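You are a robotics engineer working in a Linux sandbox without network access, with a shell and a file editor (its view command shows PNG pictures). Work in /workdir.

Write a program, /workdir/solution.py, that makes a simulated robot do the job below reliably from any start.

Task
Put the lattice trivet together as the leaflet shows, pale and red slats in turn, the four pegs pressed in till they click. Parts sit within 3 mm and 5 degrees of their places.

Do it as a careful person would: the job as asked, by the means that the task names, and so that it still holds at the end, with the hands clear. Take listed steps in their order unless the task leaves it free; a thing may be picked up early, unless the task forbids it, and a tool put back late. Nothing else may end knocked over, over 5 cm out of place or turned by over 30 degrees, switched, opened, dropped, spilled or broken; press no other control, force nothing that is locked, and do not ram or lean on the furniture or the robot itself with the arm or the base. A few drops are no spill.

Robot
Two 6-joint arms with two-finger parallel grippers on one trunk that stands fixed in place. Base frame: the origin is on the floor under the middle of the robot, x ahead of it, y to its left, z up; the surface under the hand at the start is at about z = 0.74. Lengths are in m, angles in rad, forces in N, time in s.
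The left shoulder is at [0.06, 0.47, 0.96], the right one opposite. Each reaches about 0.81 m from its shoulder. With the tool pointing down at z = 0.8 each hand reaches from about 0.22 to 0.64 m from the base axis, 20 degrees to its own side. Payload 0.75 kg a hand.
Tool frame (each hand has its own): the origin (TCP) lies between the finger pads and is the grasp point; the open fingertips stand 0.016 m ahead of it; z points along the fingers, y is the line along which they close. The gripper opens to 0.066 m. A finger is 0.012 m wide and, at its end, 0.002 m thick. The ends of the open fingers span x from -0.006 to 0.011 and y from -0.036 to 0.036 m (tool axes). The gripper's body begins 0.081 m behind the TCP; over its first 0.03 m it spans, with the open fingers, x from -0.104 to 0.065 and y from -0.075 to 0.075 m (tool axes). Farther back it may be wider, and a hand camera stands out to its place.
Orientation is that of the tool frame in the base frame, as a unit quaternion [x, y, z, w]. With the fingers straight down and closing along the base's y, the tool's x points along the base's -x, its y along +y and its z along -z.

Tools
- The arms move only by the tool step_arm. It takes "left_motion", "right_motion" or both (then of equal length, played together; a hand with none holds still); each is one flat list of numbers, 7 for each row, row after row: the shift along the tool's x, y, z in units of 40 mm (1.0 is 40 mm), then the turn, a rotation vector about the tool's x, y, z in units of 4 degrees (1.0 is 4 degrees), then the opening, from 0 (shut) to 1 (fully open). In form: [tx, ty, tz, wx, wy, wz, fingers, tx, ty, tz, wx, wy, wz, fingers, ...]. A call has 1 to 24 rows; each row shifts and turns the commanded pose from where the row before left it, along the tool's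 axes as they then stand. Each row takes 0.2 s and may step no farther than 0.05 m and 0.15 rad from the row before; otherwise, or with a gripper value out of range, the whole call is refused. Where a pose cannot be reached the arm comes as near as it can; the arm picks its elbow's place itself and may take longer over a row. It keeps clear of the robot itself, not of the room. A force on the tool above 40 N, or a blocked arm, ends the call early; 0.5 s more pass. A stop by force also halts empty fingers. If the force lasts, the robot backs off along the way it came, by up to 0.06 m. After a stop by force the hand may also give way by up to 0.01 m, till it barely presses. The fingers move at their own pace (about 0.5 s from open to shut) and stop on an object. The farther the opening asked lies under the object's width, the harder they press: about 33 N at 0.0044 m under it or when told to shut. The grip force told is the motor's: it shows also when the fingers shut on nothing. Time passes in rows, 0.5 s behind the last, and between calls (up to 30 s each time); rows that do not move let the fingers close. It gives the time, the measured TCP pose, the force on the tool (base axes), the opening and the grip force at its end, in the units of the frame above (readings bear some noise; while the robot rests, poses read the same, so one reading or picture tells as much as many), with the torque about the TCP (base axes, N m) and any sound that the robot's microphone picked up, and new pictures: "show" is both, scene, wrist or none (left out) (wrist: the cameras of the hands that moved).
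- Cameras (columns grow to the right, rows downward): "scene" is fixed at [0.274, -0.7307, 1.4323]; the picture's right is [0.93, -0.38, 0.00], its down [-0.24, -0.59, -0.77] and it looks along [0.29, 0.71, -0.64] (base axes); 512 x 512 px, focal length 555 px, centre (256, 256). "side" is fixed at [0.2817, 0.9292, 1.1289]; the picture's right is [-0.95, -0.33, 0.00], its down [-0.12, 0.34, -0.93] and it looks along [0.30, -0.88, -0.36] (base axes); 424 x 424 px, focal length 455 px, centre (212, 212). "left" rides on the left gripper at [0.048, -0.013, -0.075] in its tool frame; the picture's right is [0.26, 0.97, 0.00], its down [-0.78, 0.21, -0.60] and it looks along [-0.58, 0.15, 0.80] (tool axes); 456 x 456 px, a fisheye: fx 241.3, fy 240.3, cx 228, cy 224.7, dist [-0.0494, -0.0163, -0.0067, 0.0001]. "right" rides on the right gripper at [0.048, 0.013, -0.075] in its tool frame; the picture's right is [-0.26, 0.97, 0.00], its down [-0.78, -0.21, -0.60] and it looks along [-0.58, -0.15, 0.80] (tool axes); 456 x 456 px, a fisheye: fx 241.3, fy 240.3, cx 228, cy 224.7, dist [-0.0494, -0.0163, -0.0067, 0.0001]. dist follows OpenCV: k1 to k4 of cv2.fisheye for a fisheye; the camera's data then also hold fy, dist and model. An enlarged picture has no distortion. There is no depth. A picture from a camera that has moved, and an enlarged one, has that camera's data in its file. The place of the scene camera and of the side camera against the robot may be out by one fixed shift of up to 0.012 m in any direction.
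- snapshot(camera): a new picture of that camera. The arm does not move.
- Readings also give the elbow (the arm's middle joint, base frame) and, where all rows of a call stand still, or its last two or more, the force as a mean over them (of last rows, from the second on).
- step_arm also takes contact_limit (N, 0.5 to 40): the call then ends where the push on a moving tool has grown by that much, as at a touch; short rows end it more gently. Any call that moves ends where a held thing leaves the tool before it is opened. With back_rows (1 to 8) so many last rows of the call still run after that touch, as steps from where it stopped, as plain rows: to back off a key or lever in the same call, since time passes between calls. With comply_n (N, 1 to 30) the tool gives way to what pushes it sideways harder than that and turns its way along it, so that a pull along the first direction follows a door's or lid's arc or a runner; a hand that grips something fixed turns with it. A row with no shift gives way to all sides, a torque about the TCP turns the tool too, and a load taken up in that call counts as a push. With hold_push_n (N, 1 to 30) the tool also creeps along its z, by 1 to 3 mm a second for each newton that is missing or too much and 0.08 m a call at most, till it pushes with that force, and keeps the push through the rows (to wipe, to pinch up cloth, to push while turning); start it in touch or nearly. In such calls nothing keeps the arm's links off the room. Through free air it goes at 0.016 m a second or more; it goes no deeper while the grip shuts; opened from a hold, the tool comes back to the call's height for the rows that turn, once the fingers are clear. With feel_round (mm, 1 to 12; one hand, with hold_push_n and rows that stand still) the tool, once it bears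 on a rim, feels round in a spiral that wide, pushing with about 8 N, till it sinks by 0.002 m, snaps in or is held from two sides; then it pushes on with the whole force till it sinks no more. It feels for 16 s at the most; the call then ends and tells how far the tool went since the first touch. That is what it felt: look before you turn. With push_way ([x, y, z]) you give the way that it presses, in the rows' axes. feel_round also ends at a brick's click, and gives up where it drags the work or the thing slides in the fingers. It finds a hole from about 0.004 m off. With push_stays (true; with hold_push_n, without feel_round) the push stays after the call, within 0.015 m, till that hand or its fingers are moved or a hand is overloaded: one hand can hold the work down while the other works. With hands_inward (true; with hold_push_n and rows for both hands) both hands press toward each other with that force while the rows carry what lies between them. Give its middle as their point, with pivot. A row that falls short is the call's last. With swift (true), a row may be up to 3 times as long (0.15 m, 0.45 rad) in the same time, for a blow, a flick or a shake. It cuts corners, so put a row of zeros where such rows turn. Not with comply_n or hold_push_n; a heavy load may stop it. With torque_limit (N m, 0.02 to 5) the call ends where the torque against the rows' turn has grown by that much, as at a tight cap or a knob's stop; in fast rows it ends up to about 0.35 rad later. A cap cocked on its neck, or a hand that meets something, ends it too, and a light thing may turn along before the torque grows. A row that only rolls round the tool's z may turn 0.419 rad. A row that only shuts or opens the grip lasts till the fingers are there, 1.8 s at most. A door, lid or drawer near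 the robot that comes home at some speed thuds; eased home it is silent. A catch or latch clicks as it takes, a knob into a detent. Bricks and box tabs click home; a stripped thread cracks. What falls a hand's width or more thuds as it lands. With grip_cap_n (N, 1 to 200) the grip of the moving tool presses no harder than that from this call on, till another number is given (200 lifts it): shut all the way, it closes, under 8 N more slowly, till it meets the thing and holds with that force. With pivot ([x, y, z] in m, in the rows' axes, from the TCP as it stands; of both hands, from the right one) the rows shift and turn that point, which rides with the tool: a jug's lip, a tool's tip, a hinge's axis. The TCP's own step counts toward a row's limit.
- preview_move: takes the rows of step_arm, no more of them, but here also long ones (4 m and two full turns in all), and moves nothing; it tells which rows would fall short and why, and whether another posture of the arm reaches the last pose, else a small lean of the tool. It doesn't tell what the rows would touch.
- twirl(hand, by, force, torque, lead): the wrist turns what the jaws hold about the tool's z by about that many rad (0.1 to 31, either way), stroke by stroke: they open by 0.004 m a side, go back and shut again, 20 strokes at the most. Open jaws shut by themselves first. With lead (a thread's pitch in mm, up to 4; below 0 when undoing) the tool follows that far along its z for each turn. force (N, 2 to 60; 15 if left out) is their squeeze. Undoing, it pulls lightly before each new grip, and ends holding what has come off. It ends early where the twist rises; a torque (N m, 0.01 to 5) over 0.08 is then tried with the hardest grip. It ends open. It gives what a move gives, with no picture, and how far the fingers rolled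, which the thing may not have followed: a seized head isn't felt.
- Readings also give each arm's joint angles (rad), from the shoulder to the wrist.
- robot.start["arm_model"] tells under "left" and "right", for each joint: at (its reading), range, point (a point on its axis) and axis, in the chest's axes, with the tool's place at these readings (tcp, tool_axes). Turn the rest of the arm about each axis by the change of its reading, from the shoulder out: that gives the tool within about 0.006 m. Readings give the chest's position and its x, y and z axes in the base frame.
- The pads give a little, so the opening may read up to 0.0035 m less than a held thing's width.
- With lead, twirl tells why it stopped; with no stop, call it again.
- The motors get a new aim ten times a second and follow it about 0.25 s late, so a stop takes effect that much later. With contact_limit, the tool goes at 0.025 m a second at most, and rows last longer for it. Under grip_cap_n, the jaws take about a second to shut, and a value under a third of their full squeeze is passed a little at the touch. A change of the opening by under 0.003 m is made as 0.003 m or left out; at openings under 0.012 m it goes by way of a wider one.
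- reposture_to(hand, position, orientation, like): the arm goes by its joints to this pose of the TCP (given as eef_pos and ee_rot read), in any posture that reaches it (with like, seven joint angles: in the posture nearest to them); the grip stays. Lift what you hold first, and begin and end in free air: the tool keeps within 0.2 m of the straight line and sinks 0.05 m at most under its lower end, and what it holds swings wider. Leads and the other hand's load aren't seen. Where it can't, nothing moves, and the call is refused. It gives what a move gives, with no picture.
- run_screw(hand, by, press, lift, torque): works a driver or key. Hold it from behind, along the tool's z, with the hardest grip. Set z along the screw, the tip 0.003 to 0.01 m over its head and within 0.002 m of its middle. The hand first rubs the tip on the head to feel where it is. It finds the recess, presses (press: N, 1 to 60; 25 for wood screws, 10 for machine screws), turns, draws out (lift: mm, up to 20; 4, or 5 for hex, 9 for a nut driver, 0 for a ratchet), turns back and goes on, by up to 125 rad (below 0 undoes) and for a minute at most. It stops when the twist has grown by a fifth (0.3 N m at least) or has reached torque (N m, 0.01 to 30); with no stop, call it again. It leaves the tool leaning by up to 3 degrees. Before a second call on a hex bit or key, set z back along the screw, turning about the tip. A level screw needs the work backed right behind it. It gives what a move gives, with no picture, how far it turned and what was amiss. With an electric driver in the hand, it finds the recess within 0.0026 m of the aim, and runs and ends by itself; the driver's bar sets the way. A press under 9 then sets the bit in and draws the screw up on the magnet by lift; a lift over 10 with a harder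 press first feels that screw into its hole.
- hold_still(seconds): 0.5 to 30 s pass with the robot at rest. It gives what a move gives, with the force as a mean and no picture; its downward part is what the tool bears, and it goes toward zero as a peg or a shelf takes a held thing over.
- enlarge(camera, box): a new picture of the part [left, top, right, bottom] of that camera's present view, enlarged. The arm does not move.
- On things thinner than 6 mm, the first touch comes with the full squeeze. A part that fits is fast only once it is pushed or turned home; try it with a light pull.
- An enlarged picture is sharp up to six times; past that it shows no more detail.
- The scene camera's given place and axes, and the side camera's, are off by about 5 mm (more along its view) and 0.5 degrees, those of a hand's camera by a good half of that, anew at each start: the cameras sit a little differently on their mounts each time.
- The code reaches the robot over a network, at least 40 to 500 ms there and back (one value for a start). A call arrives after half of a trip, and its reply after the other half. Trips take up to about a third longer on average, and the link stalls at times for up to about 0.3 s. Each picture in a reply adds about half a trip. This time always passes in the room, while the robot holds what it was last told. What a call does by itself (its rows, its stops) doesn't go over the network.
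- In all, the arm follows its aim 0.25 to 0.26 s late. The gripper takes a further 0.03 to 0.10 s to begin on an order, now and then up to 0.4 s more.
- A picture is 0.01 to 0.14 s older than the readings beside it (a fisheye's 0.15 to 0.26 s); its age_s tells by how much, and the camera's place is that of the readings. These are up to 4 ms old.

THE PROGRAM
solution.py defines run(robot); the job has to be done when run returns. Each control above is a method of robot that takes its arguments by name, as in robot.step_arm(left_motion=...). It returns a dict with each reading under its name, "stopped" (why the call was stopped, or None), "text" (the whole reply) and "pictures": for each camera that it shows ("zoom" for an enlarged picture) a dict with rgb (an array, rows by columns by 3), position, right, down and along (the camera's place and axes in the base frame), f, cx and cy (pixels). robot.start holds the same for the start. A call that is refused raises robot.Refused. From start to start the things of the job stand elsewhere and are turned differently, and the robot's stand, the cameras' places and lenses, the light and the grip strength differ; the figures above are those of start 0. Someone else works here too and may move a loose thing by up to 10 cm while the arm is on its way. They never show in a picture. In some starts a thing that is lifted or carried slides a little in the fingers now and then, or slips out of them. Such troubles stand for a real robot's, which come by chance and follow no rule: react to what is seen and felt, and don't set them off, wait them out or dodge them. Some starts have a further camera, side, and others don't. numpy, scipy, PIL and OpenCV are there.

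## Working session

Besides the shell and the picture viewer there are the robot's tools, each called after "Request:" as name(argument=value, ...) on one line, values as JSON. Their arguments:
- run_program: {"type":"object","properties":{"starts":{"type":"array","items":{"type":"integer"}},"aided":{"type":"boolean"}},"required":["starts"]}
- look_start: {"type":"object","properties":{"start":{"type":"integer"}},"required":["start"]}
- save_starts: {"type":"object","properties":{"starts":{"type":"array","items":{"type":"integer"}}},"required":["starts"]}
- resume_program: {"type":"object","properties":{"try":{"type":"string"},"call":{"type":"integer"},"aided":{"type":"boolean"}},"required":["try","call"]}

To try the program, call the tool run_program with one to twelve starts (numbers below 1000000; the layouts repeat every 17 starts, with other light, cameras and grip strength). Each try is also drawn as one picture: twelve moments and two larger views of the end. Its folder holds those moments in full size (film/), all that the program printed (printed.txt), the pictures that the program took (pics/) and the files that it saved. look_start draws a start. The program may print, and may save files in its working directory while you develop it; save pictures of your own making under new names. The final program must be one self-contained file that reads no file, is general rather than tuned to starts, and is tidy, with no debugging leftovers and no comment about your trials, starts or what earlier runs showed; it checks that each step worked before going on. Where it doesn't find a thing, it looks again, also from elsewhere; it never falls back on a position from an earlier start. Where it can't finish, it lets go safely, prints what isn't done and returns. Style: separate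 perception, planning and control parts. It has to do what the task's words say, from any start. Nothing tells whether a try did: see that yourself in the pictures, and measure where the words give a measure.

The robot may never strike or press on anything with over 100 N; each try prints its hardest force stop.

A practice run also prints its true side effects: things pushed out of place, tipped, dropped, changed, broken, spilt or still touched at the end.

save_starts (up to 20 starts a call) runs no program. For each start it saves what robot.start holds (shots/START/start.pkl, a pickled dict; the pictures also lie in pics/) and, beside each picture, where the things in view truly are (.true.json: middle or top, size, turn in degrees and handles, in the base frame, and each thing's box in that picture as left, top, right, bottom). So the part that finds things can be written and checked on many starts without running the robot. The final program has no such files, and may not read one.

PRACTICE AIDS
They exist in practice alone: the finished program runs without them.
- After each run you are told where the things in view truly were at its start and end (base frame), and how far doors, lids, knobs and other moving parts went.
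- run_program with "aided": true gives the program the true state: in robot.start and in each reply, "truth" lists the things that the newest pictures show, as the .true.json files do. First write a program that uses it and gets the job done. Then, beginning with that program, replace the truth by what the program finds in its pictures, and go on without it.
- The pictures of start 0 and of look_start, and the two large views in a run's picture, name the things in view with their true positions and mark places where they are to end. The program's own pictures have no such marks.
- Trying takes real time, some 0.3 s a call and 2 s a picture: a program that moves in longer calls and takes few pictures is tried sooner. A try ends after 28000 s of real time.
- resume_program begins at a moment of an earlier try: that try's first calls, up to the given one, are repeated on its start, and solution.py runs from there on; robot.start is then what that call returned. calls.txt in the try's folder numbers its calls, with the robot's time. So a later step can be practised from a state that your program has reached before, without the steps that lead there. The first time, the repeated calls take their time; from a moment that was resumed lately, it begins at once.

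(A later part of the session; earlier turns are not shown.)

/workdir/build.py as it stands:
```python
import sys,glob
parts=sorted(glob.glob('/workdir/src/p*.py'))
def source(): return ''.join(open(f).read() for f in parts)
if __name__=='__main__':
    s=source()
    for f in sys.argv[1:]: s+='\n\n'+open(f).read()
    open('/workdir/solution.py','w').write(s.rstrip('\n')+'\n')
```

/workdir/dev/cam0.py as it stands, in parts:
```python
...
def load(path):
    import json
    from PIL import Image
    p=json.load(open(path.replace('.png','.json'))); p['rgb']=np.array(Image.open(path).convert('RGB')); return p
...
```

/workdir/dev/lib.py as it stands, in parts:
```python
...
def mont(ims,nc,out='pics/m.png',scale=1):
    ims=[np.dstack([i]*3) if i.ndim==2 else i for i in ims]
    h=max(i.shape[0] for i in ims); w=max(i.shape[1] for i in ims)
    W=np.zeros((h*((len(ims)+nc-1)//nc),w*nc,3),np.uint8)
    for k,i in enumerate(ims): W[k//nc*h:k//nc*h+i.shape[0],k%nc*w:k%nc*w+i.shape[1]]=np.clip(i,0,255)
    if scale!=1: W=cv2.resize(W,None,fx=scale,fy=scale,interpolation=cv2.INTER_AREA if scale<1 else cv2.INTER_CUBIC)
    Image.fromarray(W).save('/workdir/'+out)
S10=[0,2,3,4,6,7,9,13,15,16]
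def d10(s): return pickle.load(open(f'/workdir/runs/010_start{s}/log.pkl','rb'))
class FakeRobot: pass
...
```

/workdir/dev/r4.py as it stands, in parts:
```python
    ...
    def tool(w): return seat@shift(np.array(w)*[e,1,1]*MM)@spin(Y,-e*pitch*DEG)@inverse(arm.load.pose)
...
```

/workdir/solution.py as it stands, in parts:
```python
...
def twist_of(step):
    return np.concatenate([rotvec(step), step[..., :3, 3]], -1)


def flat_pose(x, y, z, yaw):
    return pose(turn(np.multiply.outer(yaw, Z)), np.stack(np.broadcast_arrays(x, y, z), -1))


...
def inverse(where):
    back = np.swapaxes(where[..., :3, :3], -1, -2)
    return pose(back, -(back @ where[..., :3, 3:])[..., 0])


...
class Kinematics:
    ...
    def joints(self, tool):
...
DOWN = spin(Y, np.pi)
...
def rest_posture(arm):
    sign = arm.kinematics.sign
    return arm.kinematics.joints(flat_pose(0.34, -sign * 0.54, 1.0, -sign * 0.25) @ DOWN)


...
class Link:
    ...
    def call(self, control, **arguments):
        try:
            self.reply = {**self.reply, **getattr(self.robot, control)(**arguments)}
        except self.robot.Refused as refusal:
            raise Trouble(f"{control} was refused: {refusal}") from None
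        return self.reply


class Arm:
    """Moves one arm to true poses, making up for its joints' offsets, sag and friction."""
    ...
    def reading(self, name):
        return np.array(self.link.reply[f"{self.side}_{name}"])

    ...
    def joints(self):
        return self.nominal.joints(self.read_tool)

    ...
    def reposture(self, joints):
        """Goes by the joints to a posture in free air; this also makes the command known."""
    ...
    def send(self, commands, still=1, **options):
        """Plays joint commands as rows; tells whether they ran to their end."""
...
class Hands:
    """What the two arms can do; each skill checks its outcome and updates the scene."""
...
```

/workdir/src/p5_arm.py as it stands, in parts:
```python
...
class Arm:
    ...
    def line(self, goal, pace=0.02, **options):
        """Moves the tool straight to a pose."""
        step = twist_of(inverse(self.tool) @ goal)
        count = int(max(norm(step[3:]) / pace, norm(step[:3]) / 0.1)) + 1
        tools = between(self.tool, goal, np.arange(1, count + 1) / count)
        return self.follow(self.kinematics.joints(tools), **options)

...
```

```bash
cd /workdir; cat runs/017_start1/notes.txt; tail -8 runs/017_start1/calls.txt
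```

```text
#76 [n003] pick runner 0.900 0.732 [  7.4   6.6 -12.5   3.8  -1.9   0.8]
#82  close_on [-2.   2.6  1.4  0.1  1.3 -1.5] None
#83  gap 0.011
#85 [n004] load 0.823 0.549 [ 11.1 -12.3  -1.6   0.4  -0.1  -1.8] 0.011
#85  fit runner 2 0.005 left
#87 [n005] load 0.752 0.564 [ 2.3  0.2  1.  -0.1  0.1 -0.1] 0.011
#87 [n006] frame 0.956 0.220 [-0.1 -1.9 -1.3  0.1  0.1  0.4]
#88  e0 [ 3.7  8.1 -6.6 -1.1 -1.1 -1.9] [ 1.9 -2.1  2.3]
#91  in [ -1.6 -34.3   3.   -0.9  -0.6  10.4] [-5.2  5.1  1.5]
#93 [n007] down [ -1.9 -34.2   2.5  -1.3  -0.1   2.1] seen [11.8 -0.4  4.6 -1.3  0.3  1.1] 0.600 [-3.1  2.8  2.9]
#100 [n008] frame 0.933 0.470 [-1.8 -0.7  0.9 -0.4  0.  -0.2]
#100 [n009] result [ 7.2 -0.5  1.8 -0.5 -0.7  0.2] 0.768 0.798
#102 [n010] pick runner 0.950 0.726 [  0.9   2.9 -10.8   3.2  -1.9   0.6]
#106  close_on [-0.1  1.6 -4.1  0.1 -0.1 -0.5] None
#107  gap 0.011
#109 [n011] load 0.756 0.558 [14.2 -4.2 -0.4 -0.7  0.1 -1.5] 0.011
#109  fit runner 0 0.006 left
#111 [n012] load 0.856 0.550 [ 7.5  0.  -1.8 -0.  -0.1 -0. ] 0.011
#111 [n013] frame 0.928 0.267 [ 3.   1.4  2.3  0.7 -0.6  0.3]
#112  e0 [ 3.3 12.5 -1.2 -3.7  0.  -5.3] [ 1.2 -3.2  2.4]
#115  in [  2.  -34.7  -2.2  -1.4   0.4  10.4] [-8.6 12.3  2.8]
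#116     reply stopped in row 4 (left hand): the force on the tool changed by as much as was asked; the commanded pose now lies on the row's line, as far along as the tool got []
#117 [n014] down [ -1.  -38.   -2.3   0.6  -0.2   6.9] seen [  3.7 -51.7   1.    0.6   0.1   7.1] 0.579 [ 0.7 -0.9 -0.2]
#124 [n015] frame 0.681 0.592 [-2.1  1.8  1.3  0.3  0.   0.4]
#124 [n016] result [ 1.9  4.9  1.9  1.  -0.3  0.1] 0.755 0.604
#126 [n017] pick runner 0.935 0.689 [  3.3   3.8 -12.9   3.9  -1.7   0.4]
#134  close_on [  2.4 -15.9   3.7  -3.2  -0.2  -6.2] None
130 257.3 s step_arm
131 258.3 s step_arm
132 260.1 s step_arm
133 261.2 s step_arm
134 262.2 s step_arm
135 263.4 s step_arm
136 264.7 s step_arm
137 266.1 s step_arm
```

```bash
cd /workdir; cat >> dev/harness.py <<'EOF'
MOVES=open('moves.pkl','ab')
_follow=Arm.follow
def _logged(self,path,**kw):
    d=dict(n=COUNT[0],side=self.side,q0=self.joints,c0=self.command,w0=self.ways,trims=self.trims.copy(),path=np.array(path),kw=kw,load=self.load and self.load.shape.name)
    done=_follow(self,path,**kw); d.update(q1=self.joints,c1=self.command,w1=self.ways,done=done,force=self.force,err=twist_of(inverse(self.kinematics.tool(path[-1]))@self.tool),t=self.link.reply['clock'])
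    pickle.dump(d,MOVES); MOVES.flush(); return done
Arm.follow=_logged
EOF
cat >> dev/lib.py <<'EOF'
def moves(run):
    out=[]
    with open(glob.glob(f'/workdir/runs/{run}/moves.pkl')[0],'rb') as f:
        try:
            while True: out.append(pickle.load(f))
        except EOFError: return out
EOF
python3 build.py dev/harness.py dev/truth.py dev/setup.py dev/r4.py; python3 -m py_compile solution.py
```

```text
(no output)
```

Request:
resume_program(try="012_start1", call=72, aided=true)

```text
start 1: the program crashed; ended at 416 s after 144 calls; force stops 0; side effects: triv slat4 is still touched; picture: runs/018_start1/film.png
truly, at the start (base frame, m): trivet frame middle [0.539, -0.002, 0.752], turned 15.0 degrees; long dark runner middle [0.535, 0.201, 0.76], turned 0.0 degrees; long dark runner middle [0.535, 0.245, 0.76], turned 0.0 degrees; long dark runner middle [0.535, 0.289, 0.76], turned 0.0 degrees; pale slat middle [0.4, -0.278, 0.763], turned -95.0 degrees; red slat middle [0.537, -0.29, 0.763], turned -95.0 degrees; pale slat middle [0.446, -0.282, 0.763], turned -95.0 degrees; red slat middle [0.583, -0.295, 0.763], turned -95.0 degrees; pale slat middle [0.486, -0.351, 0.763], turned -80.0 degrees; end bar middle [0.55, 0.339, 0.756], turned -90.0 degrees; end bar middle [0.655, -0.323, 0.756], turned -30.0 degrees; brass peg middle [0.414, 0.38, 0.757], turned -107.0 degrees; brass peg middle [0.52, 0.395, 0.77], turned 90.0 degrees; brass peg middle [0.555, 0.448, 0.747], turned 121.0 degrees; brass peg middle [0.697, 0.379, 0.757], turned -141.0 degrees; slat board middle [0.534, -0.29, 0.745], turned -95.0 degrees
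truly, at the end (base frame, m): trivet frame middle [0.376, 0.015, 0.752], turned -44.0 degrees; long dark runner middle [0.408, 0.047, 0.755], turned -44.0 degrees; long dark runner middle [0.377, 0.014, 0.755], turned -44.0 degrees; long dark runner middle [0.345, -0.018, 0.755], turned -44.0 degrees; pale slat middle [0.438, -0.046, 0.761], turned -134.0 degrees; red slat middle [0.537, -0.29, 0.763], turned -95.0 degrees; pale slat middle [0.381, 0.019, 0.773], turned 46.0 degrees; red slat middle [0.583, -0.295, 0.763], turned -95.0 degrees; pale slat middle [0.319, 0.076, 0.806], turned -135.0 degrees; end bar middle [0.55, 0.339, 0.756], turned -90.0 degrees; end bar middle [0.655, -0.323, 0.756], turned -30.0 degrees; brass peg middle [0.414, 0.38, 0.757], turned -107.0 degrees; brass peg middle [0.52, 0.395, 0.77], turned 90.0 degrees; brass peg middle [0.555, 0.448, 0.747], turned 121.0 degrees; brass peg middle [0.697, 0.379, 0.757], turned -142.0 degrees; runner board middle [0.55, 0.297, 0.759], turned -90.0 degrees
Traceback (most recent call last):
  File "solution.py", line 1595, in run
    fit(h,arm,steps)
    ~~~^^^^^^^^^^^^^
  File "solution.py", line 1572, in fit
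    if not np.isfinite(c): note('no plan any more'); raise Trouble('x')
                                                     ^^^^^^^^^^^^^^^^^^
<run_path>.Trouble: x
```

```bash
cd /workdir; cat runs/018_start1/notes.txt | cut -c1-170
```

```text
#76 [n003] pick runner 0.896 0.752 [  8.7   4.3 -11.3   3.9  -1.9   0.8]
#80  close_on [-4.3 -1.2  6.8 -0.4 -0.2  0.4] None
#81  gap 0.011
#83 [n004] load 0.835 0.556 [12.3 -0.7  5.2 -0.9 -0.  -0.5] 0.011
#83  fit runner 0 0.005 left
#85 [n005] load 0.827 0.561 [ 5.5 -0.6 -0.1 -0.1  0.1  0. ] 0.011
#85 [n006] frame 0.953 0.271 [ 2.  -0.5  0.3  1.  -0.3  0.5]
#86  e0 [ 3.6 12.3 -3.2 -3.6  1.2 -3.9] [ 1.7 -2.6  2.3]
#89  in [ -0.4 -33.7   4.7  -0.2  -0.4   6.4] [-5.8  9.3  1.2]
#90     reply stopped in row 3 (left hand): the force on the tool changed by as much as was asked; the commanded pose now lies on the row's line, as far along as the tool
#91 [n007] down [  0.3 -35.6   0.1  -0.   -0.3   5.2] seen [  5.2 -47.1   0.4   0.5   0.1   4.5] 0.531 [-1.3  1.5 -0.3]
#98 [n008] frame 0.797 0.596 [-2.5  0.9  0.2  0.4 -0.1  0.3]
#98 [n009] result [-9.9  5.2  1.1  0.5 -0.4  0.5] 0.773 0.696
#100 [n010] pick runner 0.948 0.643 [  1.8   3.4 -13.4   3.2  -1.8   0.2]
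#108  close_on [ 4.4 13.1 -2.9  2.4 -2.5  1.1] None
#109  gap 0.011
#111 [n011] load 0.731 0.574 [ 14.7 -25.5   4.    2.3   0.1   2. ] 0.011
#111  fit runner 2 0.006 left
#113 [n012] load 0.770 0.582 [  9.7 -10.5  -2.9   0.2  -0.1   0.2] 0.011
#113 [n013] frame 0.945 0.219 [-0.5 -1.  -0.6 -1.1  0.4 -0.1]
#114  e0 [ 3.6 -0.5 -0.6  2.4 -0.6  0.9] [ 1.1 -1.9  1.4]
#117  in [ -6.  -48.7  -1.8   1.5  -1.1  13.7] [-8.3  8.1  2.1]
#118     reply stopped in row 5 (left hand): the force on the tool changed by as much as was asked; the commanded pose now lies on the row's line, as far along as the too
#119 [n014] down [  2.5 -43.3   2.2   1.    0.1   8.8] seen [ 11.  -73.4  -0.2   0.9   0.3   9.4] 0.681 [-1.4  1.1  1.6]
#126 [n015] frame 0.917 0.458 [-0.9  0.4  0.9  0.2 -0.  -0.3]
#126 [n016] result [ 9.1 -0.8  0.2  0.7 -0.6 -0. ] 0.803 0.804
#128 [n017] pick runner 0.935 0.641 [  2.6   2.6 -12.6   3.6  -2.    0.2]
#136  close_on [ 1.4  1.3  6.  -0.1 -1.3 -0.1] None
#137  gap 0.011
#139 [n018] load 0.890 0.559 [18.7 -3.3  6.4 -1.3  0.1 -0.7] 0.011
#139  fit runner 1 0.006 left
#141 [n019] load 0.773 0.558 [4.8 0.9 0.8 0.  0.  0. ] 0.011
#141 [n020] frame 0.882 0.232 [ 0.6 -0.7 -1.7 -0.8 -0.1  0.5]
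#142  e0 [-0.1  3.7  1.1 -2.4  0.6 -4.7] [ 1.1 -2.4  2.2]
#145  in [  4.3 -37.1   7.   -1.2  -0.2   9.3] [-5.7  6.1  0.5]
#147 [n021] down [  1.7 -35.8   2.3   0.3  -0.3   0.7] seen [ 6.2 -1.8  3.   0.4  0.  -0.1] 0.536 [-4.7  5.1  2.4]
#154 [n022] frame 0.901 0.452 [ 0.1 -0.7  0.3 -0.3  0.1 -0.3]
#154 [n023] result [ 4.5  1.8  2.7  1.1 -0.3  0.1] 0.802 0.800
#154  == checkpoint group
#157 [n024] pick pale slat 0.924 0.654 [ 16.9   1.4 -16.    0.5  -0.6  -1.4]
#162  close_on [-2.7 -1.4  5.5 -0.6  0.3  0.3] None
#163  gap 0.011
#165 [n025] load 0.674 0.357 [-15.5  16.4  11.7   0.7   0.2   1.1] 0.011
#165  fit pale slat 5 0.003 right
#167 [n026] load 0.668 0.360 [-8.5 10.7  2.3 -0.3  0.1 -0.8] 0.011
#167 [n027] frame 0.718 0.310 [ 1.4  5.1  3.1 -0.6 -0.  -0.3]
#168  e0 [-1.7 -4.1 -1.5 -0.6 -0.6  1.1] [-6.1 -6.9  0.8]
#171  in [ 2.6  0.5  6.2 -1.1  0.5  7.8] [ 6.2  6.5 -2.3]
#172     reply stopped in row 3 (right hand): the force on the tool changed by as much as was asked; the commanded pose now lies on the row's line, as far along as the to
#173 [n028] down [-2.6  3.  -2.3  0.1 -0.1 -0.9] seen [ 6.2 14.4 -7.2  0.6  0.  -0.7] 0.893 [-1.6 -1.7 -0.1]
#177 [n029] frame 0.679 0.439 [ 1.2  0.9 -0.2  0.5 -0.1 -0.5]
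#177 [n030] result [ -3.2  26.9 -12.9   0.2  -0.2  -2.4] 0.981 0.885
#179 [n031] pick pale slat 0.927 0.615 [-16.4   0.3 -14.    2.1  -1.4  -1.1]
#187  close_on [-8.3  3.6 -2.4  0.2  1.8 -3.9] None
#188  gap 0.011
#190 [n032] load 0.872 0.365 [15.4 -4.   1.5  0.8 -0.4 -3.9] 0.011
#190  fit pale slat 4 0.005 right
#192 [n033] load 0.559 0.382 [  4.2 -33.    4.6  -4.1   0.    0.5] 0.011
#192 [n034] frame 0.672 0.416 [-1.7 -2.5 -0.5 -0.6  0.1  0.1]
#193  e0 [-3.9 -9.5  3.3  2.1 -0.5  2. ] [-5.3 -9.2 -0.1]
#197  in [-15.6 -15.6   2.5   3.4  -0.9  13.2] [ 4.7  9.  -3.3]
#198     reply stopped in row 4 (right hand): the force on the tool changed by as much as was asked; the commanded pose now lies on the row's line, as far along as the to
#199 [n035] down [-12.3 -12.7   6.9   2.2  -0.8   8.6] seen [-12.2 -77.6   2.6   6.5  -1.    9.6] 0.578 [ 3.6  4.5 -0.1]
#203 [n036] frame 0.696 0.529 [-1.7 -0.6 -1.3  0.1 -0.  -0. ]
#203 [n037] result [-77.6 -25.1  -5.8  -2.   -2.9   2.3] 0.883 0.819
#205 [n038] pick pale slat 0.930 0.626 [12.3 -4.5 -7.9 -2.8 -1.2 -2.3]
#210  close_on [-1.7 -4.9  1.4  1.5  0.6 -1.1] None
#211  gap 0.011
#213 [n039] load 0.639 0.345 [-11.9  -0.4   9.3   2.1   0.1   0.9] 0.011
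#213  fit pale slat 3 0.012 right
#216 [n040] load 0.502 0.393 [-6.  47.6  9.5  8.6 -0.   0.2] 0.011
#216 [n041] frame 0.672 0.315 [ 0.3 -2.   0.3 -0.3 -0.1 -0.8]
#216  no plan any more
```

```bash
cd /workdir/dev; cat > m1.py <<'EOF'
from lib import *
np.set_printoptions(precision=1)
for d in moves(sys.argv[1])[int(sys.argv[2]):int(sys.argv[3])]:
    print(d['n'],d['side'][0],int(d['kw'].get('free',1)),'dq',((d['path'][-1]-d['q0'])*1000).round().astype(int),'miss',((d['q1']-d['path'][-1])*1000).round().astype(int),'lead',((d['c1']-d['q1'])*1000).round().astype(int),'err',d['err'][3:]*1000)
EOF
python3 m1.py 018_start1 0 45
```

```text
72 r 1 dq [-1178  -979   907    38   319  1934] miss [ 4 -2 -5  2  5  3] lead [ -6 -27   2   1  -1   2] err [-0.3  1.6 -1.9]
74 l 1 dq [ 618  830 -592    9 -242  364] miss [ 6  0 -4  5 -1  7] lead [-3 -6 -8  2 -4 -6] err [-0.1 -4.  -1.2]
76 l 1 dq [ -2  81  -7 -12 -61 -11] miss [ 0  0  2  1 -3  0] lead [ -5  -6 -10  -3  -1  -6] err [ 0.1 -0.2  0.4]
77 l 1 dq [ 0  4 -1 -1 -1  0] miss [ 0  0  1  1 -3  0] lead [ -4  -6 -11  -4   1  -6] err [-0.1 -0.1  0.2]
78 l 1 dq [  0  37   5  -1 -41   0] miss [ -1   1   1   1   1 -10] lead [-4 -7  1 -4 -2  4] err [0.5 0.5 0.8]
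79 l 1 dq [ 1 -1 -1 -1 -1 10] miss [ 2  2 -3 -5  1 -2] lead [ -1 -52  -8   1  -4   0] err [-0.4 -0.2  0.4]
81 l 1 dq [  0 -88 -22   0 111  -1] miss [ 0 -8 13 -1 -4  1] lead [ -4 -43 -22   6   7  -7] err [ 2.4  1.3 -0.4]
83 l 1 dq [ 659  207 -344   24  128 -121] miss [  1 -11  19   7  -6  -5] lead [ -1   4 -32  -2  11  -2] err [ 3.2 -1.  -0.8]
85 l 1 dq [  1  11  23 -14 -73   8] miss [ 0  2  9  0  2 -3] lead [-1  2 -8 -2 -4  2] err [3.5 1.2 3.6]
86 l 0 dq [  2  16  23   1 -53   4] miss [  0  13 -13   2   4   4] lead [ -4 -14  -5   0   3  -8] err [-0.8 -0.4  3.6]
89 l 0 dq [  0   6   7  -2 -18  -4] miss [ 0 -5 -5  0 13  0] lead [0 0 0 0 0 0] err [-0.2 -0.4 -4.3]
92 l 0 dq [0 0 0 0 0 0] miss [ -1 -20 -12   1   0  -3] lead [ -4 -32  10   2  -3  -1] err [ -7.9  -2.  -14.3]
95 l 1 dq [ -1 -45  -1   0  46   0] miss [  0   8 -25   1  16   0] lead [ -4 -39   7   1  -8  -1] err [-3.2 -1.1 -2.5]
96 l 1 dq [ -1 -58 -29   0  87   1] miss [ -1 -17  17   0  -5  -1] lead [ -3 -30 -10  -2   9   1] err [ 1.4  0.6 -4.6]
98 l 1 dq [-511   -3  104   -9  -23  280] miss [-5 -3 -4 14 -3 -9] lead [  1 -27   2 -16   0   9] err [-1.8 -1.  -2.5]
100 l 1 dq [  5  76  -1 -13 -62  -5] miss [ -4 -13  -2   3   3  -8] lead [  3  12 -10 -18  -3   4] err [-2.5  0.2 -7.6]
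101 l 1 dq [ 4 16  3 -3 -8  8] miss [ 0 -5  2 -4 -9 -1] lead [  3  17  -3 -15   5   5] err [-1.7 -0.5 -1.8]
102 l 1 dq [ 0  5 -2  4  9  1] miss [ 1  4  1 16  5  0] lead [ -3  13 -12 -13   1   4] err [ 3.2 -1.9  2.1]
103 l 1 dq [ -1  -4  -1 -16  -5   0] miss [ -1 -11  -2   3  -3   0] lead [ -1 -27 -10 -15   3   5] err [-2.8 -1.4 -6.7]
104 l 1 dq [ 1 11  2 -3  3  0] miss [-1 -9 10  3 -8 -1] lead [  3  18 -11 -18  12   6] err [ 0.   0.1 -2. ]
105 l 1 dq [  1  43  -3  -3 -32   1] miss [0 3 0 2 2 2] lead [  3  15 -11 -20   0   4] err [0.9 0.4 1.5]
106 l 1 dq [ 0 -3  0 -2 -2 -2] miss [ 2 -2  0 -4 -1 -1] lead [  1 -33 -11 -16   1   0] err [-0.4 -0.9 -1.1]
107 l 1 dq [-2  2  0  4  1  1] miss [ 2  5 -7 11 10  0] lead [ -4   8   1 -13  -3   4] err [ 2.4 -2.5  1.1]
109 l 1 dq [  0 -81 -24  -1 105   2] miss [-1 -2 -2  1  5 -4] lead [ -3 -32  -9 -18  -2   5] err [-0.   0.1 -1.6]
111 l 1 dq [ 345   24    9    5  -22 -433] miss [-1 -4  3 -2 -3  5] lead [ 3 16 -6 -4  4 -5] err [-0.5  0.6 -1.6]
113 l 1 dq [ -3   5  40  11 -69 -12] miss [  2   7 -17  -4  10   4] lead [-5  9 13  1 -8 -9] err [-2.4 -0.6 -1. ]
114 l 0 dq [ -1  14  47   5 -61  -5] miss [ 0 -5 -3  6 -3 -5] lead [-3 17 -7 -5  4  0] err [-2.4 -1.1 -3.4]
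117 l 0 dq [  0  25  -2  -5 -12   4] miss [  1 -14  -1  -3  10   5] lead [0 0 0 0 0 0] err [-1.  -0.1 -7.6]
120 l 0 dq [0 0 0 0 0 0] miss [-1 -9 -1 -4 -2 -8] lead [ -3 -24   1   2   0   3] err [-2.3  0.8 -4.9]
123 l 1 dq [ -1 -44  -6  -1  50   0] miss [ -1   3   2 -13  -1   2] lead [ -2 -26 -12  -3   2   2] err [0.7 2.9 1.9]
124 l 1 dq [ -1 -60 -29  -1  89   1] miss [ 0 -7  5 -2  0  1] lead [ -2 -23 -17  -1   2   1] err [ 0.7  0.2 -2.2]
126 l 1 dq [-415  -38  120   -7  -59  379] miss [ 0 -7  8 13 -8 -9] lead [ -3 -19  -8 -15   6  12] err [ 1.2 -2.1 -1.2]
128 l 1 dq [  1  83 -13 -14 -60  -3] miss [  1  -5 -10  -1  12  -7] lead [  2  17  -3 -14 -11   2] err [-1.4 -1.2 -5.2]
129 l 1 dq [ -1   8  11   1 -16   7] miss [  1   4 -13   8   7   1] lead [ -4  13  10 -10 -18   6] err [-1.4 -2.7 -1.3]
130 l 1 dq [-1 -4 13 -8 -7 -1] miss [ 0  4 -5 -1 -7 -7] lead [ -3 -27  16 -11 -10   5] err [-2.6 -0.9  0.4]
131 l 1 dq [ 0 -4  5  1  7  7] miss [-1 -1  8  7 -1 -4] lead [ -2 -27   7 -13   2  10] err [2.6 0.6 1.9]
132 l 1 dq [ 1  1 -8 -7  1  4] miss [-1 -2  3  3  3 -1] lead [  3  15 -13 -15  -1  11] err [ 1.3  0.4 -0.1]
133 l 1 dq [  1  38   3  -3 -45   1] miss [-1 -5  9  4 -6 -1] lead [  4  20  -3 -19  -2  12] err [ 1.   0.3 -0.2]
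134 l 1 dq [ 1  5 -9 -4  6  1] miss [ 2  3  1 -6  0  6] lead [  2  17 -12 -13   1   6] err [0.7 0.6 1.8]
135 l 1 dq [-2 -3 -1  6  0 -6] miss [ 1  2 -5  2  3 -6] lead [ -5 -28  -7 -11  -2   6] err [-0.1 -1.3 -0.1]
137 l 1 dq [  0 -84 -24   0 108   0] miss [-4  2  8  0 -6 -1] lead [  1 -28 -14 -15   6   6] err [0.6 2.7 3. ]
139 l 1 dq [ 504  108 -166   22   54 -277] miss [ -1  -9  19 -14  -9   1] lead [  4  26 -30   5  12   2] err [2.  3.5 0.1]
141 l 1 dq [  2   2  37  12 -79  -4] miss [ -1   2  13   1 -12   0] lead [  4  24 -11   4   6   2] err [2.4 0.7 4.6]
142 l 0 dq [  2  18  18   0 -39   0] miss [ 2  2 -2 -5  2 12] lead [ -4  20 -13   3   4  -9] err [ 0.2 -0.4  0.7]
145 l 0 dq [ -3  17  -3   5 -16 -12] miss [ 1  4 -7 -2  5  4] lead [ -5  16  -7   5  -7 -13] err [-0.3 -0.3  0.3]
```

```bash
cd /workdir; cat > dev/r5.py <<'EOF'
def run(robot):
    h=Hands(robot); a,b=h.arms; L=[]
    b.reposture(rest_posture(b))
    q=a.kinematics.joints(flat_pose(.40,.05,.86,-.7)@DOWN); a.reposture(q); print(h.link.reply['text'][:600]); print({k:v for k,v in h.link.reply.items() if k.startswith('left')})
    def go(tag,cs,still=0):
        a.send(list(cs),still=still); L.append((tag,a.command-q,a.joints-q,a.force,h.link.reply['clock']))
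    A=np.array([.015,.05,.04,.015,.02,.02])
    ramp=np.r_[np.arange(1,21),np.arange(19,-21,-1),np.arange(-19,21),np.arange(19,-1,-1)]/20
    for r in ramp: go('ramp',[q+A*r])
    for k in range(3): h.link.call('hold_still',seconds=1.0*2**k); L.append(('hold',a.command-q,a.joints-q,a.force,h.link.reply['clock']))
    rng=np.random.default_rng(0); F=np.array([.006,.035,.016,.006,.008,.008])
    for rep in (1,2):
      for k in range(12):
        t=q+rng.uniform(-.03,.03,6); go('pre',[t],1)
        n=22//rep
        go(f'dither{rep}',[t+F*(1-i/n)*(-1)**i for i in range(n) for _ in range(rep)]+[t],1)
    pickle.dump(L,open('log.pkl','wb'))
EOF
python3 build.py dev/harness.py dev/r5.py; python3 -m py_compile solution.py
```

```text
(no output)
```

Request:
run_program(starts=[1])

```text
start 1: the program crashed; ended at 116 s after 127 calls; force stops 0; side effects: none; picture: runs/019_start1/film.png
truly, at the start (base frame, m): trivet frame middle [0.539, -0.002, 0.752], turned 15.0 degrees; long dark runner middle [0.535, 0.201, 0.76], turned 0.0 degrees; long dark runner middle [0.535, 0.245, 0.76], turned 0.0 degrees; long dark runner middle [0.535, 0.289, 0.76], turned 0.0 degrees; pale slat middle [0.4, -0.278, 0.763], turned -95.0 degrees; red slat middle [0.537, -0.29, 0.763], turned -95.0 degrees; pale slat middle [0.446, -0.282, 0.763], turned -95.0 degrees; red slat middle [0.583, -0.295, 0.763], turned -95.0 degrees; pale slat middle [0.486, -0.351, 0.763], turned -80.0 degrees; end bar middle [0.55, 0.339, 0.756], turned -90.0 degrees; end bar middle [0.655, -0.323, 0.756], turned -30.0 degrees; brass peg middle [0.414, 0.38, 0.757], turned -107.0 degrees; brass peg middle [0.52, 0.395, 0.77], turned 90.0 degrees; brass peg middle [0.555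, 0.448, 0.747], turned 121.0 degrees; brass peg middle [0.697, 0.379, 0.757], turned -141.0 degrees; slat board middle [0.534, -0.29, 0.745], turned -95.0 degrees
truly, at the end (base frame, m): trivet frame middle [0.539, -0.002, 0.752], turned 15.0 degrees; long dark runner middle [0.535, 0.201, 0.76], turned 0.0 degrees; long dark runner middle [0.535, 0.245, 0.76], turned 0.0 degrees; long dark runner middle [0.535, 0.289, 0.76], turned 0.0 degrees; pale slat middle [0.4, -0.278, 0.763], turned -95.0 degrees; red slat middle [0.537, -0.29, 0.763], turned -95.0 degrees; pale slat middle [0.446, -0.282, 0.763], turned -95.0 degrees; red slat middle [0.583, -0.295, 0.763], turned -95.0 degrees; pale slat middle [0.486, -0.351, 0.763], turned -80.0 degrees; end bar middle [0.55, 0.339, 0.756], turned -90.0 degrees; end bar middle [0.655, -0.323, 0.756], turned -30.0 degrees; brass peg middle [0.414, 0.38, 0.757], turned -107.0 degrees; brass peg middle [0.52, 0.395, 0.77], turned 90.0 degrees; brass peg middle [0.555, 0.448, 0.747], turned 121.0 degrees; brass peg middle [0.697, 0.379, 0.757], turned -141.0 degrees; runner board middle [0.55, 0.297, 0.759], turned -90.0 degrees
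clock: 3.8
left_eef_pos: [0.3979, 0.0559, 0.8531]
left_ee_rot: [0.338, 0.941, 0.007, -0.012]
left_wrist_force: [-6.8, 9.4, -0.3]
left_torque: [0.14, 0.1, 0.02]
left_finger_gap: 0.066
left_gripper_force: 0.0
left_joint angles: [0.887, 0.77, 0.0, 1.077, 0.0, 1.325, 0.195]
left_elbow: [0.219, 0.2751, 1.1341]
right_eef_pos: [0.3406, -0.5402, 0.9915]
right_ee_rot: [0.124, 0.992, 0.0, -0.017]
right_wrist_force: [5.8, -0.6, 0.5]
right_torque: [-0.04, 0.17, -0.05]
right_finger_gap: 0.066
right_gripper_force: 0.0
right_joint angles: [-0.243, -0.178, 0.0, 2.0, -0.002, 1.353, 0.005]
right_elbow: [0.0651,
{'left_eef_pos': [0.3979, 0.0559, 0.8531], 'left_ee_rot': [0.338, 0.941, 0.007, -0.012], 'left_wrist_force': [-6.8, 9.4, -0.3], 'left_torque': [0.14, 0.1, 0.02], 'left_finger_gap': 0.066, 'left_gripper_force': 0.0, 'left_joint angles': [0.887, 0.77, 0.0, 1.077, 0.0, 1.325, 0.195], 'left_elbow': [0.219, 0.2751, 1.1341]}
Traceback (most recent call last):
  File "solution.py", line 1514, in run
    go(f'dither{rep}',[t+F*(1-i/n)*(-1)**i for i in range(n) for _ in range(rep)]+[t],1)
    ~~^^^^^^^^^^^^^^^^^^^^^^^^^^^^^^^^^^^^^^^^^^^^^^^^^^^^^^^^^^^^^^^^^^^^^^^^^^^^^^^^^^
  File "solution.py", line 1504, in go
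    a.send(list(cs),still=still); L.append((tag,a.command-q,a.joints-q,a.force,h.link.reply['clock']))
    ~~~~~~^^^^^^^^^^^^^^^^^^^^^^
  File "solution.py", line 1287, in send
    if self.link.call("step_arm", **{self.side + "_motion": motion}, **options)["stopped"]:
       ~~~~~~~~~~~~~~^^^^^^^^^^^^^^^^^^^^^^^^^^^^^^^^^^^^^^^^^^^^^^^^^^^^^^^^^^
  File "solution.py", line 1470, in _counted
    COUNT[0]+=1; r=_call(self,control,**kw)
                   ~~~~~^^^^^^^^^^^^^^^^^^^
  File "solution.py", line 1211, in call
    raise Trouble(f"{control} was refused: {refusal}") from None
<run_path>.Trouble: step_arm was refused: row 2 steps farther than a row can; nothing moved
```

```bash
cd /workdir; sed -i 's/F=np.array(\[.006,.035,.016,.006,.008,.008\])/F=np.array([.006,.035,-.016,.006,-.008,.008])/' dev/r5.py; sed -i "s/    rng=np.random/    pickle.dump(L,open('log.pkl','wb')); rng=np.random/" dev/r5.py
python3 build.py dev/harness.py dev/r5.py; python3 -m py_compile solution.py
```

```text
(no output)
```

Request:
run_program(starts=[1])

```text
start 1: the program ran to its end; ended at 270 s after 173 calls; force stops 0; side effects: none; picture: runs/020_start1/film.png
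truly, at the start (base frame, m): trivet frame middle [0.539, -0.002, 0.752], turned 15.0 degrees; long dark runner middle [0.535, 0.201, 0.76], turned 0.0 degrees; long dark runner middle [0.535, 0.245, 0.76], turned 0.0 degrees; long dark runner middle [0.535, 0.289, 0.76], turned 0.0 degrees; pale slat middle [0.4, -0.278, 0.763], turned -95.0 degrees; red slat middle [0.537, -0.29, 0.763], turned -95.0 degrees; pale slat middle [0.446, -0.282, 0.763], turned -95.0 degrees; red slat middle [0.583, -0.295, 0.763], turned -95.0 degrees; pale slat middle [0.486, -0.351, 0.763], turned -80.0 degrees; end bar middle [0.55, 0.339, 0.756], turned -90.0 degrees; end bar middle [0.655, -0.323, 0.756], turned -30.0 degrees; brass peg middle [0.414, 0.38, 0.757], turned -107.0 degrees; brass peg middle [0.52, 0.395, 0.77], turned 90.0 degrees; brass peg middle [0.555, 0.448, 0.747], turned 121.0 degrees; brass peg middle [0.697, 0.379, 0.757], turned -141.0 degrees; slat board middle [0.534, -0.29, 0.745], turned -95.0 degrees
truly, at the end (base frame, m): trivet frame middle [0.539, -0.002, 0.752], turned 15.0 degrees; long dark runner middle [0.535, 0.201, 0.76], turned 0.0 degrees; long dark runner middle [0.535, 0.245, 0.76], turned 0.0 degrees; long dark runner middle [0.535, 0.289, 0.76], turned 0.0 degrees; pale slat middle [0.4, -0.278, 0.763], turned -95.0 degrees; red slat middle [0.537, -0.29, 0.763], turned -95.0 degrees; pale slat middle [0.446, -0.282, 0.763], turned -95.0 degrees; red slat middle [0.583, -0.295, 0.763], turned -95.0 degrees; pale slat middle [0.486, -0.351, 0.763], turned -80.0 degrees; end bar middle [0.55, 0.339, 0.756], turned -90.0 degrees; end bar middle [0.655, -0.323, 0.756], turned -30.0 degrees; brass peg middle [0.414, 0.38, 0.757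], turned -107.0 degrees; brass peg middle [0.52, 0.395, 0.77], turned 90.0 degrees; brass peg middle [0.555, 0.448, 0.747], turned 121.0 degrees; brass peg middle [0.697, 0.379, 0.757], turned -141.0 degrees; runner board middle [0.55, 0.297, 0.759], turned -90.0 degrees
clock: 3.8
left_eef_pos: [0.3976, 0.0558, 0.8527]
left_ee_rot: [0.339, 0.941, 0.007, -0.012]
left_wrist_force: [-6.9, 9.5, -0.3]
left_torque: [0.14, 0.09, 0.02]
left_finger_gap: 0.066
left_gripper_force: 0.0
left_joint angles: [0.887, 0.77, 0.0, 1.079, 0.0, 1.323, 0.195]
left_elbow: [0.219, 0.2751, 1.1341]
right_eef_pos: [0.341, -0.5393, 0.9916]
right_ee_rot: [0.123, 0.992, 0.0, -0.017]
right_wrist_force: [5.8, -1.3, 0.4]
right_torque: [0.02, 0.12, -0.01]
right_finger_gap: 0.066
right_gripper_force: 0.0
right_joint angles: [-0.239, -0.178, 0.0, 2.0, -0.002, 1.354, 0.005]
right_elbow: [0.0651, 
{'left_eef_pos': [0.3976, 0.0558, 0.8527], 'left_ee_rot': [0.339, 0.941, 0.007, -0.012], 'left_wrist_force': [-6.9, 9.5, -0.3], 'left_torque': [0.14, 0.09, 0.02], 'left_finger_gap': 0.066, 'left_gripper_force': 0.0, 'left_joint angles': [0.887, 0.77, 0.0, 1.079, 0.0, 1.323, 0.195], 'left_elbow': [0.219, 0.2751, 1.1341]}
```

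```bash
cd /workdir/dev; cat > m2.py <<'EOF'
from lib import *
np.set_printoptions(precision=1)
L=pickle.load(open(glob.glob('/workdir/runs/'+sys.argv[1]+'/log.pkl')[0],'rb'))
R=[l for l in L if l[0]=='ramp']; c=np.array([l[1] for l in R])*1000; q=np.array([l[2] for l in R])*1000
ims=[]
for j in range(6):
    im=np.full((260,260,3),255,np.uint8); s=110/np.abs(c[:,j]).max()
    cv2.line(im,(0,130),(260,130),(200,200,200)); cv2.line(im,(130,0),(130,260),(200,200,200)); cv2.line(im,(0,260),(260,0),(200,200,200))
    P=np.c_[130+c[:,j]*s,130-q[:,j]*s].astype(np.int32); cv2.polylines(im,[P],False,(0,0,255))
    for p in P: cv2.circle(im,tuple(map(int,p)),1,(255,0,0),-1)
    cv2.putText(im,f'j{j} {np.abs(c[:,j]).max():.0f}',(5,15),0,.5,(0,0,0)); ims.append(im)
mont(ims,3)
for l in L:
    if l[0] not in('ramp','pre'): print(l[0],(l[2]-l[1])*1000,l[3])
EOF
python3 m2.py 020_start1
```

```text
hold [ 1.5 49.9 10.2  2.1  1.7 -2.1] [-0.3  0.2 -2.8]
hold [ 2.  47.7  9.2  0.   1.4 -1. ] [ 4.8 -5.9 -2.3]
hold [ 0.5 44.8  9.4  2.4  0.3 -2.5] [ 4.3 -5.7 -2.1]
dither1 [  0.   37.4  13.6  -0.8 -10.4   1.4] [ 4.7 -4.  -1.9]
dither1 [ 1.5 24.5 11.9  1.1 -3.6  3.9] [-0.7  1.1 -0.4]
dither1 [-1.8 29.8  8.3 -0.6 -0.8  0.3] [-1.   0.5 -1.3]
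dither1 [-0.6 24.6 13.3 -0.9 -6.3  1.2] [-0.4  0.5 -0.4]
dither1 [ 0.2 25.   6.8 -0.8 -2.6  2.5] [-3.2  2.8 -1.1]
dither1 [ 2.2 24.5 11.3 -1.9 -6.1  7. ] [ 1.8 -1.8 -1.2]
dither1 [ 2.5 26.4  5.7 -1.7 -0.7  5.9] [ 1.2 -2.5 -1.1]
dither1 [ 0.7 33.1 10.6 -0.5 -5.8 -1.6] [ 1.3 -0.9 -0.8]
dither1 [ 2.  24.   6.7  1.9 -0.1 -0.1] [-0.3  2.  -0.1]
dither1 [-0.2 33.7  4.8  1.8  2.2  1.1] [-0.1 -1.1 -1.3]
dither1 [ 0.7 28.6 11.5  1.2 -3.  -2.1] [-0.6  0.7 -1.4]
dither1 [ 1.  24.4  5.7 -1.4  0.3 -0.1] [ 1.8 -0.7  0.7]
dither2 [ -0.8  26.6  22.    0.7 -12.7   0.1] [-0.1  0.  -2.5]
dither2 [-1.4 28.1  9.3 -0.5 -4.5  1.8] [ 3.7 -3.2 -0.4]
dither2 [ 0.  27.5  9.2  0.8 -2.  -1.9] [-2.6  3.  -0.8]
dither2 [ 0.6 20.1 13.4  1.5  0.2 -1.3] [-6.1  7.7 -0.8]
dither2 [-0.6 26.3 10.9  0.1  0.8  0.2] [-1.4  0.2  0.1]
dither2 [ 1.6 26.2 11.5  0.2 -4.5  5.3] [ 1.3 -1.3 -1.3]
dither2 [-1.5 31.7  2.4  0.6 -4.9 -1.7] [ 1.9 -0.7 -0.5]
dither2 [ 0.4 34.   4.5  0.1  1.5  5.4] [-2.   0.2 -2.1]
dither2 [-1.3 26.1 11.   0.  -4.6  1.4] [ 2.9 -2.4 -0.2]
dither2 [ 1.1 32.8  2.  -0.   1.9  2.3] [ 0.   1.3 -1. ]
dither2 [ 0.4 30.8  3.7  0.8 -2.  -0.6] [ 3.  -3.9 -0.8]
dither2 [ 0.4 27.4 10.8 -0.8 -8.1  0.7] [ 6.2 -7.5  1. ]
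```

View /workdir/pics/m.png

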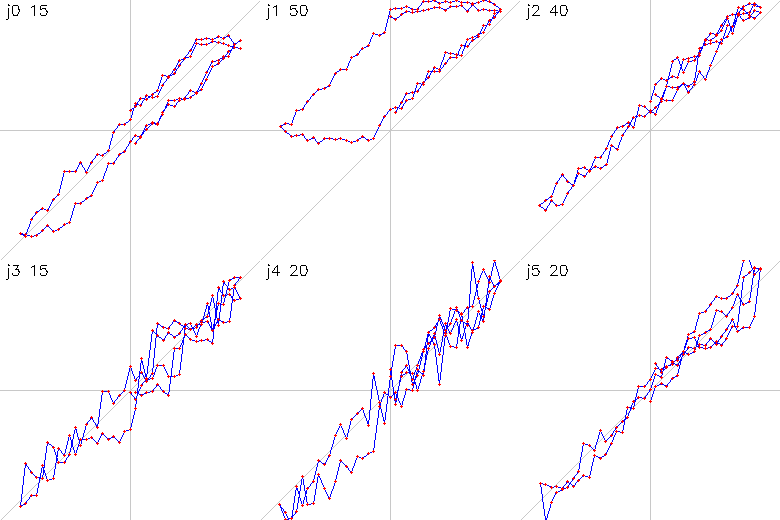

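```bash
cd /workdir; cat > dev/r5.py <<'EOF'
def run(robot):
    h=Hands(robot); a,b=h.arms; L=[]
    b.reposture(rest_posture(b))
    q=a.kinematics.joints(flat_pose(.40,.05,.86,-.7)@DOWN); a.reposture(q)
    def rec(tag): L.append((tag,a.command-q,a.joints-q,a.force,h.link.reply['clock'],np.delete(a.reading('joint angles'),2)-q,a.reading('elbow'),a.reading('eef_pos'),a.reading('ee_rot')))
    def go(tag,cs,still=0):
        a.send(list(cs),still=still); rec(tag)
    for k in range(12): h.link.call('hold_still',seconds=.5); rec('hold')
    for k in range(12): go('zero',[q])
    A=np.array([.015,.05,.04,.015,.02,.02])
    for r in np.r_[np.arange(1,21),np.arange(19,-1,-1)]/20: go('ramp',[q+A*r])
    for k in range(12): h.link.call('hold_still',seconds=.5); rec('hold')
    pickle.dump(L,open('log.pkl','wb'))
EOF
python3 build.py dev/harness.py dev/r5.py; python3 -m py_compile solution.py
```

```text
(no output)
```

Request:
run_program(starts=[1])

```text
start 1: the program ran to its end; ended at 75 s after 78 calls; force stops 0; side effects: none; picture: runs/021_start1/film.png
truly, at the start (base frame, m): trivet frame middle [0.539, -0.002, 0.752], turned 15.0 degrees; long dark runner middle [0.535, 0.201, 0.76], turned 0.0 degrees; long dark runner middle [0.535, 0.245, 0.76], turned 0.0 degrees; long dark runner middle [0.535, 0.289, 0.76], turned 0.0 degrees; pale slat middle [0.4, -0.278, 0.763], turned -95.0 degrees; red slat middle [0.537, -0.29, 0.763], turned -95.0 degrees; pale slat middle [0.446, -0.282, 0.763], turned -95.0 degrees; red slat middle [0.583, -0.295, 0.763], turned -95.0 degrees; pale slat middle [0.486, -0.351, 0.763], turned -80.0 degrees; end bar middle [0.55, 0.339, 0.756], turned -90.0 degrees; end bar middle [0.655, -0.323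, 0.756], turned -30.0 degrees; brass peg middle [0.414, 0.38, 0.757], turned -107.0 degrees; brass peg middle [0.52, 0.395, 0.77], turned 90.0 degrees; brass peg middle [0.555, 0.448, 0.747], turned 121.0 degrees; brass peg middle [0.697, 0.379, 0.757], turned -141.0 degrees; slat board middle [0.534, -0.29, 0.745], turned -95.0 degrees
truly, at the end (base frame, m): trivet frame middle [0.539, -0.002, 0.752], turned 15.0 degrees; long dark runner middle [0.535, 0.201, 0.76], turned 0.0 degrees; long dark runner middle [0.535, 0.245, 0.76], turned 0.0 degrees; long dark runner middle [0.535, 0.289, 0.76], turned 0.0 degrees; pale slat middle [0.4, -0.278, 0.763], turned -95.0 degrees; red slat middle [0.537, -0.29, 0.763], turned -95.0 degrees; pale slat middle [0.446, -0.282, 0.763], turned -95.0 degrees; red slat middle [0.583, -0.295, 0.763], turned -95.0 degrees; pale slat middle [0.486, -0.351, 0.763], turned -80.0 degrees; end bar middle [0.55, 0.339, 0.756], turned -90.0 degrees; end bar middle [0.655, -0.323, 0.756], turned -30.0 degrees; brass peg middle [0.414, 0.38, 0.757], turned -107.0 degrees; brass peg middle [0.52, 0.395, 0.77], turned 90.0 degrees; brass peg middle [0.555, 0.448, 0.747], turned 121.0 degrees; brass peg middle [0.697, 0.379, 0.757], turned -141.0 degrees; runner board middle [0.55, 0.297, 0.759], turned -90.0 degrees
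```

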